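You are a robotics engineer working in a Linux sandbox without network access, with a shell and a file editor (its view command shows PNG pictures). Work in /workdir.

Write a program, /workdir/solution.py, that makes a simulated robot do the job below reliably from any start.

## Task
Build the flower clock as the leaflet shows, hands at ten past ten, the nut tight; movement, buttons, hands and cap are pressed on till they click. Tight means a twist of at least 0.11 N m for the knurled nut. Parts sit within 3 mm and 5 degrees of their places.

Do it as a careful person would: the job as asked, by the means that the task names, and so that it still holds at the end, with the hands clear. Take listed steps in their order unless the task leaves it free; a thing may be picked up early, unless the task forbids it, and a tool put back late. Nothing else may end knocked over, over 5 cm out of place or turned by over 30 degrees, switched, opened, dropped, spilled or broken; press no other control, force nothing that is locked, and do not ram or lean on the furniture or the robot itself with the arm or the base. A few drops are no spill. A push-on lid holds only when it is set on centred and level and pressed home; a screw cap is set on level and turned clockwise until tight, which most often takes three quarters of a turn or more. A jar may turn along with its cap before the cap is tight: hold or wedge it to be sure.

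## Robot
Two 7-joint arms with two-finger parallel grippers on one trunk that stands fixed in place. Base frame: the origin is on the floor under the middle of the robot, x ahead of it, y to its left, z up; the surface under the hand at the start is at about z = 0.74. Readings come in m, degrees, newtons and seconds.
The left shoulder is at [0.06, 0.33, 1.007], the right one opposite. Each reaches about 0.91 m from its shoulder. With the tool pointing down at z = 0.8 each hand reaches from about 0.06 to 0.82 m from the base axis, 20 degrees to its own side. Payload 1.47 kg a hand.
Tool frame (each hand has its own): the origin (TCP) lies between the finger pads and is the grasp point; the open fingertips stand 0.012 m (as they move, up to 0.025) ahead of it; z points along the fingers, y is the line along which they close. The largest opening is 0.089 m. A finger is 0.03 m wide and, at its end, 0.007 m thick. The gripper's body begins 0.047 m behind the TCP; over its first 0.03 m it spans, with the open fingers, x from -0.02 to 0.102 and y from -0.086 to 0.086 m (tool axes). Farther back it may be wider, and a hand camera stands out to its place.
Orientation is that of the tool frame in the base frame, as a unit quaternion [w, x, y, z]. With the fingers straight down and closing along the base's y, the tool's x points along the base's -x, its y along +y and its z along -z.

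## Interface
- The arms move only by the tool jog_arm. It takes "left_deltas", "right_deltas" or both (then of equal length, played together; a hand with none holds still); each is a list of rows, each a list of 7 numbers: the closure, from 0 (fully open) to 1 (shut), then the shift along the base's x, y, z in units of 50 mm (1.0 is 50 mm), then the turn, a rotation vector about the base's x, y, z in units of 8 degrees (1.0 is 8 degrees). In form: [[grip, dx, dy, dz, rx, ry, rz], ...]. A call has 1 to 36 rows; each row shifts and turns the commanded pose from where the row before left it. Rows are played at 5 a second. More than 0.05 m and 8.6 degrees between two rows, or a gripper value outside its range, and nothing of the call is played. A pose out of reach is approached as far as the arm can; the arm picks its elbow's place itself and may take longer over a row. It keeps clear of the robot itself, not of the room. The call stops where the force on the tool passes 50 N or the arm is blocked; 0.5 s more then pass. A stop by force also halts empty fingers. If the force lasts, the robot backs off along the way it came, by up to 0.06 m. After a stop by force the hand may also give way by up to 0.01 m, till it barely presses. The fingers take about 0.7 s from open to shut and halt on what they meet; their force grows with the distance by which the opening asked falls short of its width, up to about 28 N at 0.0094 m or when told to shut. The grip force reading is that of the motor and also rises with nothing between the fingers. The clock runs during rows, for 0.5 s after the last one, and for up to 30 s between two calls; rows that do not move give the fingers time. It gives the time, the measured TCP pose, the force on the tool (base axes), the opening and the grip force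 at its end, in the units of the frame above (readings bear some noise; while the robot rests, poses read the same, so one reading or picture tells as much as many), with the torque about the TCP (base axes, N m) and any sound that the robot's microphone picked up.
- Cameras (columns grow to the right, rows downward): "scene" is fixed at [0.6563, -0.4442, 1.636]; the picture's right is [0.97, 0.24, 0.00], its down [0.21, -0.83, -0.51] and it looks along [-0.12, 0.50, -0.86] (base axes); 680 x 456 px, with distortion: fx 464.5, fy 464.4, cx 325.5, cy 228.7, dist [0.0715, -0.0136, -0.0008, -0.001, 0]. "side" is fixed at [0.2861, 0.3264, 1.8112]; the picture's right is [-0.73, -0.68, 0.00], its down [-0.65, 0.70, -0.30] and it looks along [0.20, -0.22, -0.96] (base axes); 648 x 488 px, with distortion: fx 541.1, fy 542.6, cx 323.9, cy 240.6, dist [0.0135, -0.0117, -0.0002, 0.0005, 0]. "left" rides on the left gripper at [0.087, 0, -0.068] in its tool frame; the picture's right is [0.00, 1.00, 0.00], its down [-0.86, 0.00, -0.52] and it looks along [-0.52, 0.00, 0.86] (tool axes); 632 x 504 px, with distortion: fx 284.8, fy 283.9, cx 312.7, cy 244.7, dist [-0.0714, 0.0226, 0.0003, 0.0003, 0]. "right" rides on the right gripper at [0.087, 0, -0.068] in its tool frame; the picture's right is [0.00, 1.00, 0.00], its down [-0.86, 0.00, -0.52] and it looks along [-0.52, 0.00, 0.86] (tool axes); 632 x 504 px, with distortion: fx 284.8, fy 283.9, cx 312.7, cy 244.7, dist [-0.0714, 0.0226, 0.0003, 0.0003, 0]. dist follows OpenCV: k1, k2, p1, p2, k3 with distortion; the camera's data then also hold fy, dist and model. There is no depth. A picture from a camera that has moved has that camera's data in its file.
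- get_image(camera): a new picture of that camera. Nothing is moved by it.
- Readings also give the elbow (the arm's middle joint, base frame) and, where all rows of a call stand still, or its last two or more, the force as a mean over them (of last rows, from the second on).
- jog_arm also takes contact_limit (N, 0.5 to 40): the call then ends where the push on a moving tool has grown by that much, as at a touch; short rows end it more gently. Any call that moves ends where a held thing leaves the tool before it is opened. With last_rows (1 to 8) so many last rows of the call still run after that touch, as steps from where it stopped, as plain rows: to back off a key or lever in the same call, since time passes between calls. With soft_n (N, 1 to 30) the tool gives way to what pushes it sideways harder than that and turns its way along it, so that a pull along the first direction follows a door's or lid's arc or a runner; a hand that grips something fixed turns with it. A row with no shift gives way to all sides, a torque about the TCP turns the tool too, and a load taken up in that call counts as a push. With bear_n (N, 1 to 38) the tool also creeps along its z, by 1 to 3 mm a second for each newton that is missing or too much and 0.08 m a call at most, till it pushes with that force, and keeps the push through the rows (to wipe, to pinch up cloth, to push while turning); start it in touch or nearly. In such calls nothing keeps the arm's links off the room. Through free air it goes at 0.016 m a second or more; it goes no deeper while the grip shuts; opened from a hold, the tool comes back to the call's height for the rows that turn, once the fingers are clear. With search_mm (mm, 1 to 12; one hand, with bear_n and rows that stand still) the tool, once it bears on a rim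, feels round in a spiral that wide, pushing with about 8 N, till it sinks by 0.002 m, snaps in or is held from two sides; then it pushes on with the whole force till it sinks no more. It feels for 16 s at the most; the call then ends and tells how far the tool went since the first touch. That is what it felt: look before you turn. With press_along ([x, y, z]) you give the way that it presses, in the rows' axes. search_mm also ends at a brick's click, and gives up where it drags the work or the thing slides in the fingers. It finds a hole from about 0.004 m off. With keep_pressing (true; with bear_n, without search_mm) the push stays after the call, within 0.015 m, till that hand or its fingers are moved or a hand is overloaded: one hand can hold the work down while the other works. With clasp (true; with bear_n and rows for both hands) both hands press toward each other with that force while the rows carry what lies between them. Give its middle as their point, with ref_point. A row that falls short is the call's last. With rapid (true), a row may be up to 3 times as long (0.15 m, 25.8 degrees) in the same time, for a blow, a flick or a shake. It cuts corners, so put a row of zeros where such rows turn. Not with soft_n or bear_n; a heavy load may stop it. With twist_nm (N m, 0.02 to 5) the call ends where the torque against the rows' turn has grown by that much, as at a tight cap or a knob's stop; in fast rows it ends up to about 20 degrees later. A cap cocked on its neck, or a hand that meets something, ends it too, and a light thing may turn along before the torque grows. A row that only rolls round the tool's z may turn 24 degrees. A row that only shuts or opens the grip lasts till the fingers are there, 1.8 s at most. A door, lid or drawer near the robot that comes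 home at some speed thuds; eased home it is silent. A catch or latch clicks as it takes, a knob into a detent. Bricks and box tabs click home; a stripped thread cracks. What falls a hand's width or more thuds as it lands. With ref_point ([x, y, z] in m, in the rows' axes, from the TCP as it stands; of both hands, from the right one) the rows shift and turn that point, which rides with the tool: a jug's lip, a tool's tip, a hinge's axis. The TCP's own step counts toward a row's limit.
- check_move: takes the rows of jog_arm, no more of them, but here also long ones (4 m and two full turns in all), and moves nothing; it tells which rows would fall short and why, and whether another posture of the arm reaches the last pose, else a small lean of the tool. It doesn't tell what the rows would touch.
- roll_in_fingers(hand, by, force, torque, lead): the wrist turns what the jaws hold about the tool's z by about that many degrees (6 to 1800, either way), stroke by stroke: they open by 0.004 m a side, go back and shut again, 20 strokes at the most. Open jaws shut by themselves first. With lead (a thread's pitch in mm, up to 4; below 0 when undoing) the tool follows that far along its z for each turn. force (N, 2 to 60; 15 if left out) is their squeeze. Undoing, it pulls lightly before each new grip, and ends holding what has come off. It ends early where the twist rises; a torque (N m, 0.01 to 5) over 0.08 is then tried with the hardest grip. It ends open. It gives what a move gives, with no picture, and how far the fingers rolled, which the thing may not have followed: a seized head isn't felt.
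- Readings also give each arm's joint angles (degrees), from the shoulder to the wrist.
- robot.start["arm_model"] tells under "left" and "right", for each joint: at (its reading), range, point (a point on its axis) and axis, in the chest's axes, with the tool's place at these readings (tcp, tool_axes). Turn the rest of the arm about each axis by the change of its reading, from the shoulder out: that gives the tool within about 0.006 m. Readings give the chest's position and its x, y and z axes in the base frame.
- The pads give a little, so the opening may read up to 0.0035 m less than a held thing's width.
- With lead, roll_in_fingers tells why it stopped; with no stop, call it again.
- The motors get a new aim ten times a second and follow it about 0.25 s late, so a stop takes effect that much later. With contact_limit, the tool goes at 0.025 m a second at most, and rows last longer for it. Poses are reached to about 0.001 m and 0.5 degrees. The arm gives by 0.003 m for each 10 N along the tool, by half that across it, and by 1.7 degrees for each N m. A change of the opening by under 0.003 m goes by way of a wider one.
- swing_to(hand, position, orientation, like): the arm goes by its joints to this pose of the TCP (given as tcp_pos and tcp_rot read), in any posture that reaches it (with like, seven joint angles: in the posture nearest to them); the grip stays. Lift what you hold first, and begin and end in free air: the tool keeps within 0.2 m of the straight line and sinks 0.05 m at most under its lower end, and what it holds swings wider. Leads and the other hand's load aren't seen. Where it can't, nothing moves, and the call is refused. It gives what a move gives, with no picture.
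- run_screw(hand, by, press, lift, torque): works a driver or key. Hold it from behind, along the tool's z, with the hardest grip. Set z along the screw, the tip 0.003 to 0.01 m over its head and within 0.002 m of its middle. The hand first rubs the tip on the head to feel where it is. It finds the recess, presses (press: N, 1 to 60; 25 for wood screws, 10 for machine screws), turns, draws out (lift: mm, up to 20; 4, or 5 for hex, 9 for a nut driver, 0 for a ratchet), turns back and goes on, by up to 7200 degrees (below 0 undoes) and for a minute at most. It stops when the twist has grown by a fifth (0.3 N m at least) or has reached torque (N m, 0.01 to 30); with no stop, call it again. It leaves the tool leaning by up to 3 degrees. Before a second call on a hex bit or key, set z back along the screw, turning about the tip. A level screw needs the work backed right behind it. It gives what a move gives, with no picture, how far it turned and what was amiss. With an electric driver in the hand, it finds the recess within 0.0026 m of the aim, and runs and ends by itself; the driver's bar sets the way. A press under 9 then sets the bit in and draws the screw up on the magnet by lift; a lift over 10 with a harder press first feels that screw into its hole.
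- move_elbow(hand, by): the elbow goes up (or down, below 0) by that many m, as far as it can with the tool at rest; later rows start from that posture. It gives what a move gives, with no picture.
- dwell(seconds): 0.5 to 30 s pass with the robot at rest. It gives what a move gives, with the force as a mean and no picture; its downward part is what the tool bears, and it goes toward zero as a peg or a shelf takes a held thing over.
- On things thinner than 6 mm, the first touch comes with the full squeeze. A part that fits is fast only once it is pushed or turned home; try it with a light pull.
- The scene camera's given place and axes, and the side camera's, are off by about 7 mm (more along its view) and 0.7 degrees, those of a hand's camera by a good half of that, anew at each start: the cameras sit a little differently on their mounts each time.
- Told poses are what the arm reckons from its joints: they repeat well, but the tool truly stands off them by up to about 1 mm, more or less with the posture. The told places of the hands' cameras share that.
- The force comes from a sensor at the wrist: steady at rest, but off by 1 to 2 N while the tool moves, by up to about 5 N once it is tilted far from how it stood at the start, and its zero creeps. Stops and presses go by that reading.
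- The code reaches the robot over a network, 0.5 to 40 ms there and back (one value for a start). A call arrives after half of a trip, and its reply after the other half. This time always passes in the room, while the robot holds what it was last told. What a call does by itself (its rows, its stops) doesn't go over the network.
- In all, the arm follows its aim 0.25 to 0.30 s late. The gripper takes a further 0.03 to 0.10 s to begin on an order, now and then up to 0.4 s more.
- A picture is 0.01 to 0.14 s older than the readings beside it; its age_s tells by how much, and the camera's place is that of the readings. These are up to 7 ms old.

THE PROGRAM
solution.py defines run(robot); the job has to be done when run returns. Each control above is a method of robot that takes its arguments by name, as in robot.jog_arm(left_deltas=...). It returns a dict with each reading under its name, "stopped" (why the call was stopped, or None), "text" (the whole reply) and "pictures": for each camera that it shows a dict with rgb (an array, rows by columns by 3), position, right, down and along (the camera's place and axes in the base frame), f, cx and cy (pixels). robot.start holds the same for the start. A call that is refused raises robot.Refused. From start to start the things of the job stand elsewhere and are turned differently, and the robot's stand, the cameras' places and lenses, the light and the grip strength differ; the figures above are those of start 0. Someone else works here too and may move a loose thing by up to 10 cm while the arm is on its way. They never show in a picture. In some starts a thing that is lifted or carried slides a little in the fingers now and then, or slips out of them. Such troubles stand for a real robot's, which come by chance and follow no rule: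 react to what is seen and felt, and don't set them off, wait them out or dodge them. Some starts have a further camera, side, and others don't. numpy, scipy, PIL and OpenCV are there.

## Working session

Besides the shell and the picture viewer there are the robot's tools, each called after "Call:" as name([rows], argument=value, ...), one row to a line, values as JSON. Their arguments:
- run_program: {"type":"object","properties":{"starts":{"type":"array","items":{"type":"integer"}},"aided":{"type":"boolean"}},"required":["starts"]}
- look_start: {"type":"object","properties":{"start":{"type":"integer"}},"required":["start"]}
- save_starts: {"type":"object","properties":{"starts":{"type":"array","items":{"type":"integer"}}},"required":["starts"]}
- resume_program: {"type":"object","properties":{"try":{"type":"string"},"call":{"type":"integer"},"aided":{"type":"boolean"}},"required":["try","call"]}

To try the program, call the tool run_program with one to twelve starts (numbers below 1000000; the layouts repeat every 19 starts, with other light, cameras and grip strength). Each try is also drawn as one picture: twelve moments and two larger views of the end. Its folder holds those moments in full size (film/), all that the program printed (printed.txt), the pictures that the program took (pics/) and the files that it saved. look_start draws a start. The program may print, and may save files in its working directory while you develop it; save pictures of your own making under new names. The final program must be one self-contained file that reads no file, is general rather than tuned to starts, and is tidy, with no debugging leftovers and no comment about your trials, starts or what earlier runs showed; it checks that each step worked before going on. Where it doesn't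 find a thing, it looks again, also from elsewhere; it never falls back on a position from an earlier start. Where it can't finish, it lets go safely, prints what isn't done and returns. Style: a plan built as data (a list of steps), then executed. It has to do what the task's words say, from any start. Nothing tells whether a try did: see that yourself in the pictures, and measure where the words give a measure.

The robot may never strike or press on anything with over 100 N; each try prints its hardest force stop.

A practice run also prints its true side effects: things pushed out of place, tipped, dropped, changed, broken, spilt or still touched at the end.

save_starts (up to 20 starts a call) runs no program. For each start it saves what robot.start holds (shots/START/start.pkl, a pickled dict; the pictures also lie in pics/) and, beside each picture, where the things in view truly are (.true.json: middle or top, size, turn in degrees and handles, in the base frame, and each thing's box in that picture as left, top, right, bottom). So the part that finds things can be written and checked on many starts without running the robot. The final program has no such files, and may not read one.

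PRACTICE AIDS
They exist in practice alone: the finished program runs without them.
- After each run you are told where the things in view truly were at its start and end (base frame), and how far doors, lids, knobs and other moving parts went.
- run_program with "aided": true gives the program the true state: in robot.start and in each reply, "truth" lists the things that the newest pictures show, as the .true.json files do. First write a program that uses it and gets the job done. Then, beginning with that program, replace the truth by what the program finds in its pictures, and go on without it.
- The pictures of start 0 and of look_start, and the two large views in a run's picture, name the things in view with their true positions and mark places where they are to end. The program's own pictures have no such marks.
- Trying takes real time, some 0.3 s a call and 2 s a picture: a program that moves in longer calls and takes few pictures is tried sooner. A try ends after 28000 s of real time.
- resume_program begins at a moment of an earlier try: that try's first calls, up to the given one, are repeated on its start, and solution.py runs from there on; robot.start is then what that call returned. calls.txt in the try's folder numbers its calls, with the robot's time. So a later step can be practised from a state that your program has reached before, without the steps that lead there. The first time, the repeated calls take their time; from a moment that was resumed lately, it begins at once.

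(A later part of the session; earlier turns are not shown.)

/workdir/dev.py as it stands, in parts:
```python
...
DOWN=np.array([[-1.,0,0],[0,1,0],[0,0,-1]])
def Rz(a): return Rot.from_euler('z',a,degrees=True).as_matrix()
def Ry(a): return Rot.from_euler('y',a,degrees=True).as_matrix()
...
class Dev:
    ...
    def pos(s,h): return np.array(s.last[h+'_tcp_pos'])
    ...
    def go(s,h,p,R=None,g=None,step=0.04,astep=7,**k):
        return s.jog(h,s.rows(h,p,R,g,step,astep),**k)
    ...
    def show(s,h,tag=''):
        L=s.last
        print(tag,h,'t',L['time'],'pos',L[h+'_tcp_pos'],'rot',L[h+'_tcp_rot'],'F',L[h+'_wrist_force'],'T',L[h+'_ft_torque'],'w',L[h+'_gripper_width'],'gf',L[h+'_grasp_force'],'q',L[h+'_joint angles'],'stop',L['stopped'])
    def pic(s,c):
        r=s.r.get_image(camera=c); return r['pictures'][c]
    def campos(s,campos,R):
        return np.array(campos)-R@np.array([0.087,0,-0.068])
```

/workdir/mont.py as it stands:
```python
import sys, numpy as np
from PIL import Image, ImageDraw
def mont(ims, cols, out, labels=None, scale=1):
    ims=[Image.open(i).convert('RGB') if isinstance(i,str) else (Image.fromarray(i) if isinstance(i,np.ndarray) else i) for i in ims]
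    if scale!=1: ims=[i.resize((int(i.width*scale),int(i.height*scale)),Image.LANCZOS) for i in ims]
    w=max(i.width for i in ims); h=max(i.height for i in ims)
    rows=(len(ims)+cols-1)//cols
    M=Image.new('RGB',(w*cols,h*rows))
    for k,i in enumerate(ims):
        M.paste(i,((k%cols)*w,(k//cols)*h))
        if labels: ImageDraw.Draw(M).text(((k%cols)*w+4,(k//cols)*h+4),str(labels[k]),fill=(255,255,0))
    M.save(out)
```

View /workdir/v/a.png

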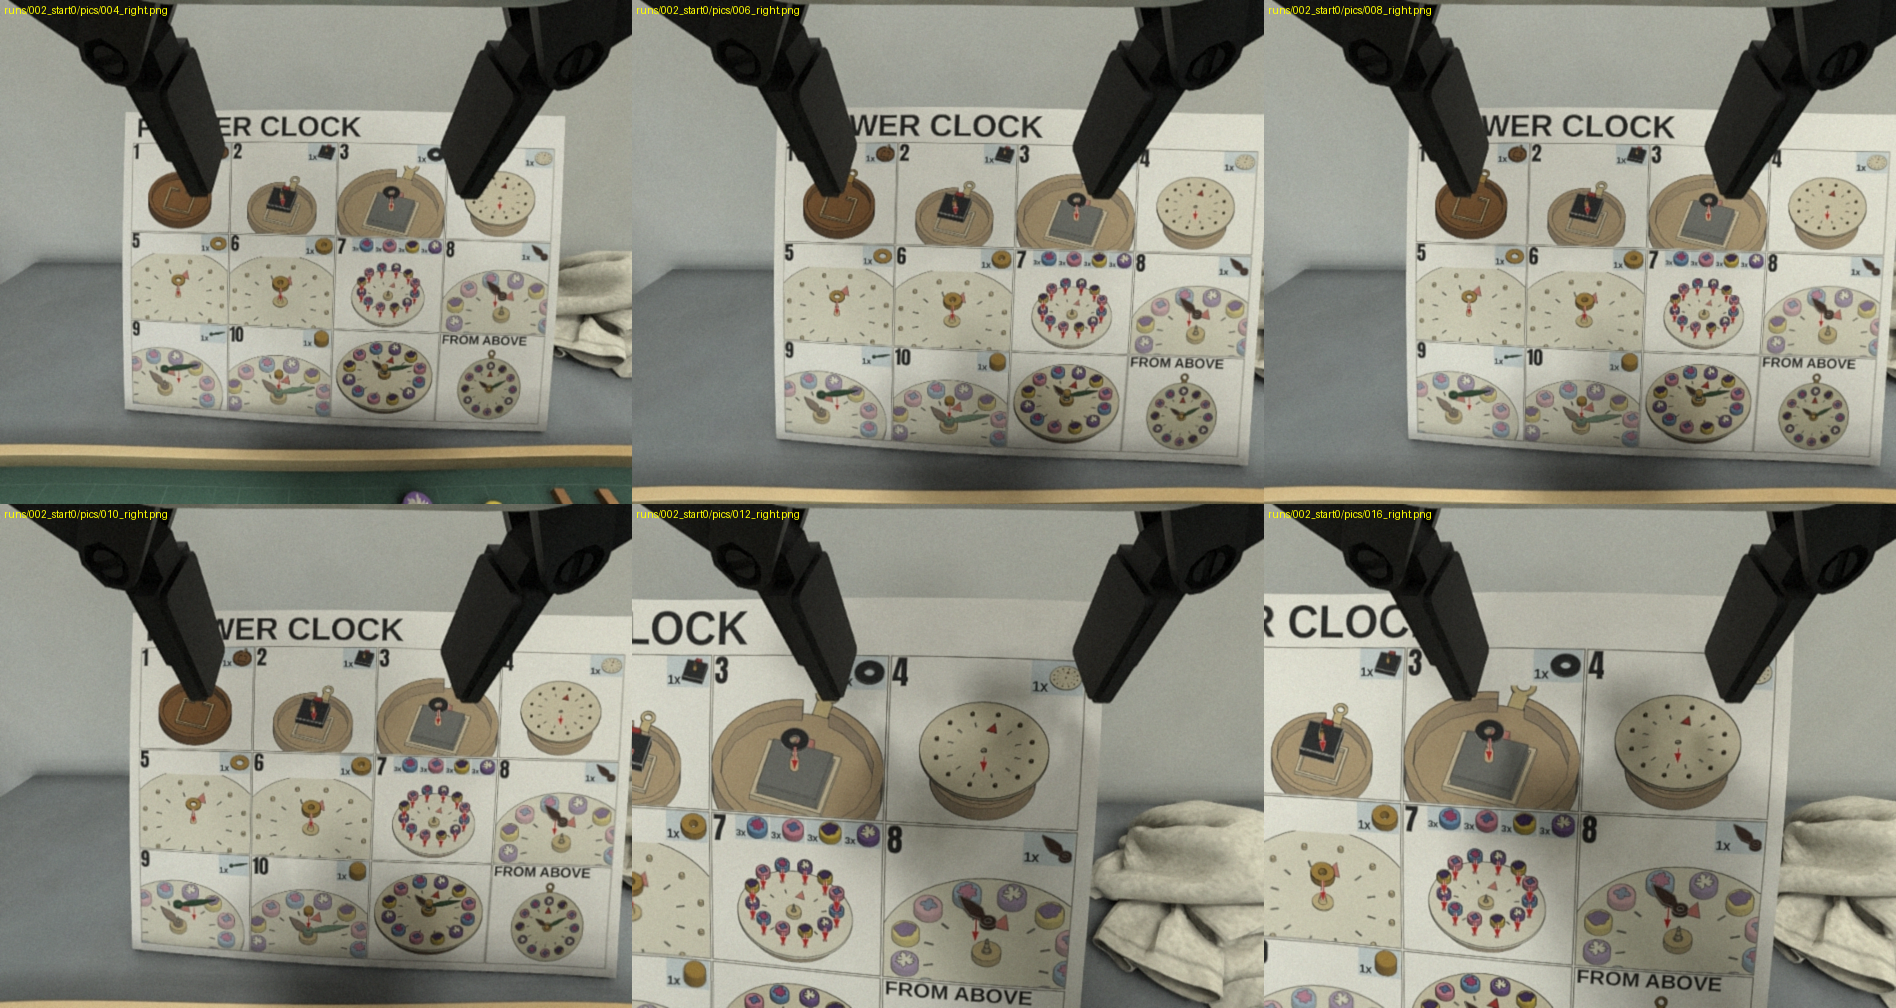

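View /workdir/v/b.png

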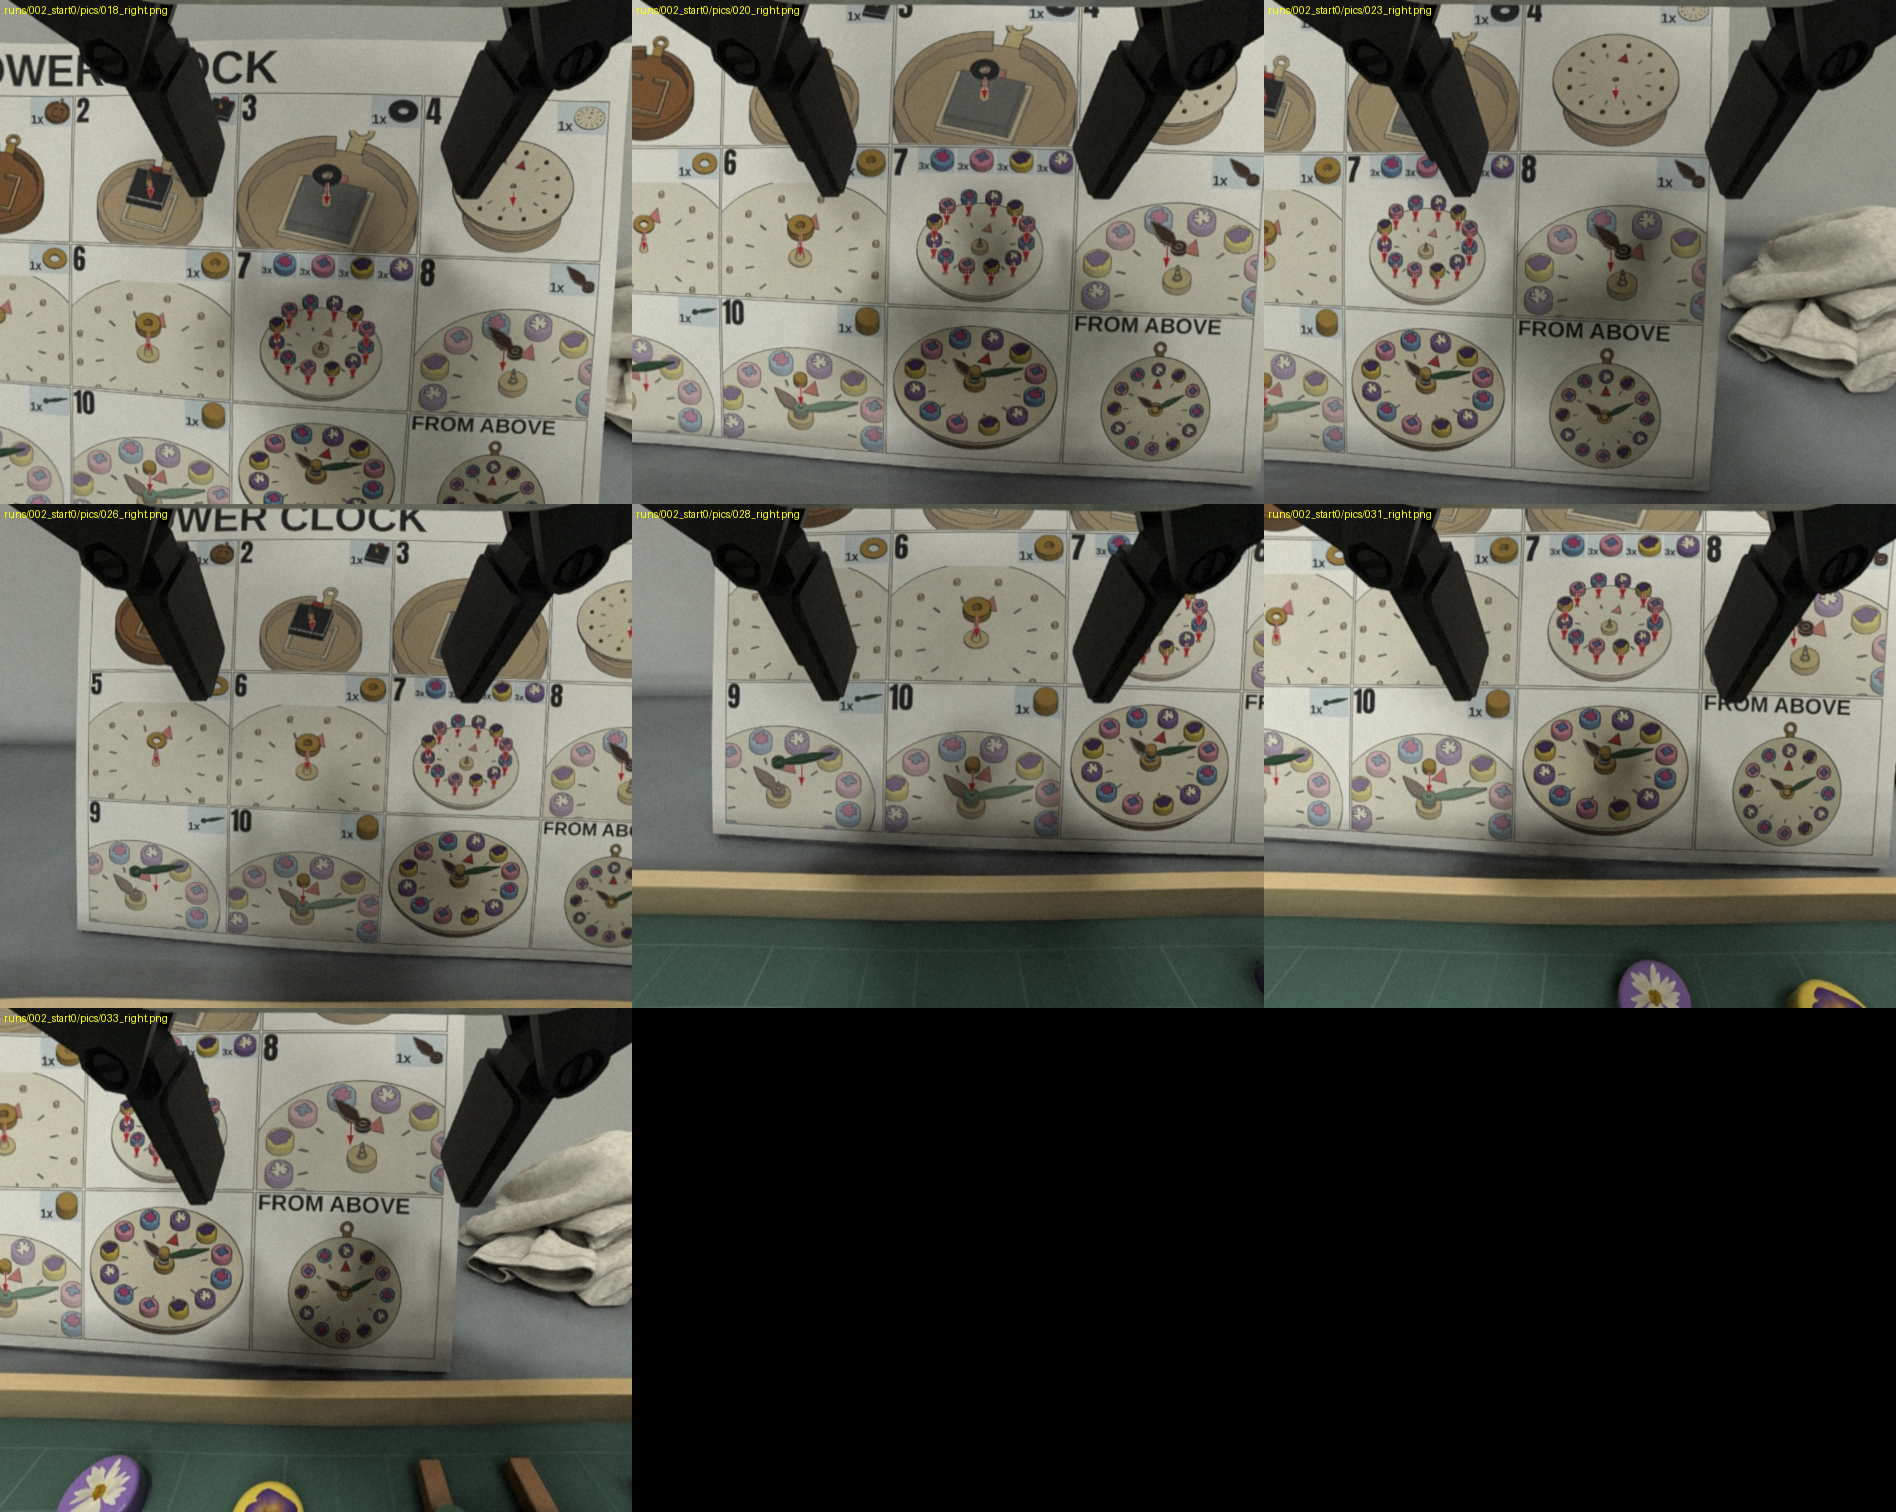

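```bash
cd /workdir; cat > solution.py <<'E'
import sys; sys.path.insert(0,'/workdir')
import os, numpy as np
from dev import *
def view(d,h,tgt,dist,yaw,elev):
    R=Rz(yaw)@Ry(-(90-elev-31.2))@DOWN
    along=R@np.array([-0.52,0,0.855])
    p=d.campos(np.array(tgt)-along*dist,R)
    up=p.copy(); up[2]=max(p[2],0.88)
    q=d.pos(h); q[2]=max(q[2],0.88)
    d.go(h,q); d.go(h,up,R); d.go(h,p,R); d.show(h,str(np.round(p,3))); d.pic(h)
def run(robot):
    d=Dev(robot)
    h='right'
    view(d,h,(0.65,-0.26,0.76),0.16,0,75)
    view(d,h,(0.64,-0.17,0.76),0.16,0,85)
    view(d,h,(0.65,-0.22,0.74),0.20,0,45)
    view(d,h,(0.64,-0.20,0.75),0.19,90,45)
    view(d,h,(0.64,-0.17,0.76),0.16,90,60)
    d.go(h,[0.45,-0.3,1.0],DOWN)
    h='left'
    view(d,h,(0.552,0.12,0.76),0.2,0,85)
    view(d,h,(0.552,0.12,0.76),0.2,0,50)
    view(d,h,(0.49,0.265,0.76),0.16,0,85)
    view(d,h,(0.552,0.42,0.76),0.22,0,85)
    view(d,h,(0.60,0.38,0.77),0.28,0,25)
    view(d,h,(0.49,0.265,0.76),0.17,90,45)
    view(d,h,(0.37,0.14,0.745),0.15,90,59)
    view(d,h,(0.552,0.12,0.76),0.2,180,55)
E
```

```text
(no output)
```

Call:
run_program(starts=[0])

```text
start 0: the program ran to its end; ended at 52 s after 53 calls; force stops 0; side effects: none; picture: runs/003_start0/film.png
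truly, at the start (base frame, m): rubber washer middle [0.432, 0.265, 0.758], turned -90.0 degrees; brass washer middle [0.492, 0.265, 0.758], turned -90.0 degrees; clock dial middle [0.552, 0.42, 0.774], turned -55.0 degrees; clock movement middle [0.658, -0.259, 0.774], turned -93.0 degrees; knurled nut middle [0.552, 0.265, 0.753], turned -90.0 degrees; purple flower button middle [0.674, -0.039, 0.754], turned -77.0 degrees; yellow flower button middle [0.667, -0.097, 0.754], turned 104.0 degrees; pink flower button middle [0.394, 0.033, 0.754], turned -69.0 degrees; blue flower button middle [0.567, -0.044, 0.754], turned -13.0 degrees; purple flower button middle [0.46, -0.256, 0.754], turned 133.0 degrees; yellow flower button middle [0.531, -0.297, 0.754], turned 160.0 degrees; pink flower button middle [0.401, -0.023, 0.754], turned 151.0 degrees; blue flower button middle [0.623, -0.069, 0.754], turned -20.0 degrees; purple flower button middle [0.401, -0.199, 0.754], turned -38.0 degrees; yellow flower button middle [0.485, -0.186, 0.754], turned 83.0 degrees; pink flower button middle [0.576, -0.222, 0.754], turned -10.0 degrees
truly, at the end (base frame, m): rubber washer middle [0.432, 0.265, 0.758], turned -90.0 degrees; brass washer middle [0.492, 0.265, 0.758], turned -90.0 degrees; clock dial middle [0.552, 0.42, 0.774], turned -55.0 degrees; clock movement middle [0.658, -0.259, 0.774], turned -93.0 degrees; knurled nut middle [0.552, 0.265, 0.753], turned -90.0 degrees; purple flower button middle [0.674, -0.039, 0.754], turned -77.0 degrees; yellow flower button middle [0.667, -0.097, 0.754], turned 104.0 degrees; pink flower button middle [0.394, 0.033, 0.754], turned -69.0 degrees; blue flower button middle [0.567, -0.044, 0.754], turned -13.0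 degrees; purple flower button middle [0.46, -0.256, 0.754], turned 133.0 degrees; yellow flower button middle [0.531, -0.297, 0.754], turned 160.0 degrees; pink flower button middle [0.401, -0.023, 0.754], turned 151.0 degrees; blue flower button middle [0.623, -0.069, 0.754], turned -20.0 degrees; purple flower button middle [0.401, -0.199, 0.754], turned -38.0 degrees; yellow flower button middle [0.485, -0.186, 0.754], turned 83.0 degrees; pink flower button middle [0.576, -0.222, 0.754], turned -10.0 degrees
2145, 0.8724] rot [-0.183, 0.001, 0.983, 0.001] F [-0.2, -0.3, 0.0] T [0.05, -0.02, -0.02] w 0.0888 gf 0.1 q [9.2, 71.1, 0.1, 19.0, 3.6, 110.8, -170.0] stop None
[ 0.609 -0.22   0.836] right t 13.4 pos [0.6086, -0.2194, 0.836] rot [0.12, 0.0, 0.993, 0.0] F [0.0, 0.1, 0.5] T [-0.01, 0.01, 0.0] w 0.0888 gf 0.0 q [12.0, 19.2, -0.1, 120.0, -6.1, 27.5, -163.0] stop None
[ 0.64  -0.234  0.839] right t 17.3 pos [0.6254, -0.2279, 0.88] rot [0.113, -0.393, 0.911, 0.049] F [-0.3, 0.0, 0.1] T [0.01, -0.05, 0.0] w 0.0888 gf 0.1 q [-54.0, 93.6, 106.0, 105.9, -90.3, 92.3, -175.5] stop None
[ 0.64  -0.165  0.829] right t 19.6 pos [0.6253, -0.2279, 0.8801] rot [0.113, -0.393, 0.911, 0.049] F [-0.5, -0.2, 0.1] T [0.03, -0.07, 0.0] w 0.0888 gf 0.0 q [-54.0, 93.6, 106.0, 105.9, -90.3, 92.3, -175.5] stop None
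[0.582 0.12  0.86 ] left t 25.0 pos [0.5818, 0.1212, 0.8605] rot [-0.226, -0.002, 0.974, -0.001] F [-0.2, 0.3, 0.4] T [-0.08, -0.03, 0.01] w 0.0888 gf 0.1 q [164.6, -67.4, -109.5, 63.1, -43.1, 103.4, -136.2] stop None
[0.519 0.12  0.859] left t 28.1 pos [0.5198, 0.1197, 0.8595] rot [0.076, 0.001, 0.997, 0.001] F [-0.4, -0.1, 0.2] T [0.02, -0.07, 0.01] w 0.0888 gf 0.0 q [132.9, -47.5, -96.5, 120.9, -62.6, 61.7, -113.0] stop None
[0.524 0.265 0.82 ] left t 31.7 pos [0.5237, 0.2653, 0.819] rot [-0.228, 0.0, 0.974, 0.002] F [-0.2, 0.3, -0.1] T [-0.08, 0.01, 0.0] w 0.0888 gf 0.1 q [134.4, -61.8, -106.6, 95.4, -45.1, 93.3, -140.7] stop None
[0.58 0.42 0.88] left t 35.0 pos [0.5809, 0.4204, 0.8801] rot [-0.227, -0.001, 0.974, 0.001] F [-0.2, 0.4, 0.0] T [-0.09, -0.01, 0.01] w 0.0888 gf 0.0 q [133.0, -61.5, -108.6, 71.9, -48.8, 108.2, -160.9] stop None
[0.456 0.38  0.88 ] left t 38.9 pos [0.4562, 0.3799, 0.88] rot [0.288, 0.0, 0.958, 0.001] F [0.0, -0.4, 0.1] T [0.06, 0.0, 0.06] w 0.0888 gf 0.1 q [57.0, -58.0, -76.2, 158.2, -93.6, 40.2, -128.3] stop None
[0.49  0.245 0.835] left t 44.1 pos [0.4893, 0.2449, 0.8341] rot [0.084, -0.702, 0.702, 0.087] F [0.2, 0.0, -0.2] T [-0.01, 0.04, 0.02] w 0.0888 gf 0.1 q [126.2, -29.6, -104.9, 127.2, -48.8, 61.7, -38.9] stop None
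[0.37  0.149 0.805] left t 47.5 pos [0.3707, 0.1492, 0.8058] rot [0.003, 0.708, -0.706, 0.0] F [0.2, -0.2, 0.0] T [0.03, 0.01, 0.01] w 0.0888 gf 0.0 q [112.8, -25.8, -86.3, 148.5, -40.9, 41.1, -29.7] stop None
[0.576 0.12  0.862] left t 52.4 pos [0.5764, 0.1198, 0.8623] rot [-0.003, 1.0, 0.001, -0.031] F [-0.2, 0.1, -0.1] T [-0.03, -0.02, 0.0] w 0.0888 gf 0.1 q [161.4, -35.3, -130.6, 99.1, -28.2, 62.9, 40.3] stop None
```

```bash
cd /workdir; ls runs
```

```text
002_start0
003_start0
```

```bash
cd /workdir; python3 -c "
from mont import *
import glob
f=[x for x in sorted(glob.glob('runs/003_start0/pics/*.png')) if '000_' not in x]
print(f)
ims=[Image.open(x).rotate(180) for x in f]
mont([ims[i] for i in (0,1,2,3)],2,'v/a.png',scale=1.5); mont(ims[5:9],2,'v/b.png',scale=1.5);mont(ims[9:13],2,'v/c.png',scale=1.5)
"
```

```text
['runs/003_start0/pics/005_right.png', 'runs/003_start0/pics/009_right.png', 'runs/003_start0/pics/014_right.png', 'runs/003_start0/pics/018_right.png', 'runs/003_start0/pics/023_right.png', 'runs/003_start0/pics/029_left.png', 'runs/003_start0/pics/033_left.png', 'runs/003_start0/pics/038_left.png', 'runs/003_start0/pics/042_left.png', 'runs/003_start0/pics/047_left.png', 'runs/003_start0/pics/052_left.png', 'runs/003_start0/pics/056_left.png', 'runs/003_start0/pics/061_left.png']
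```

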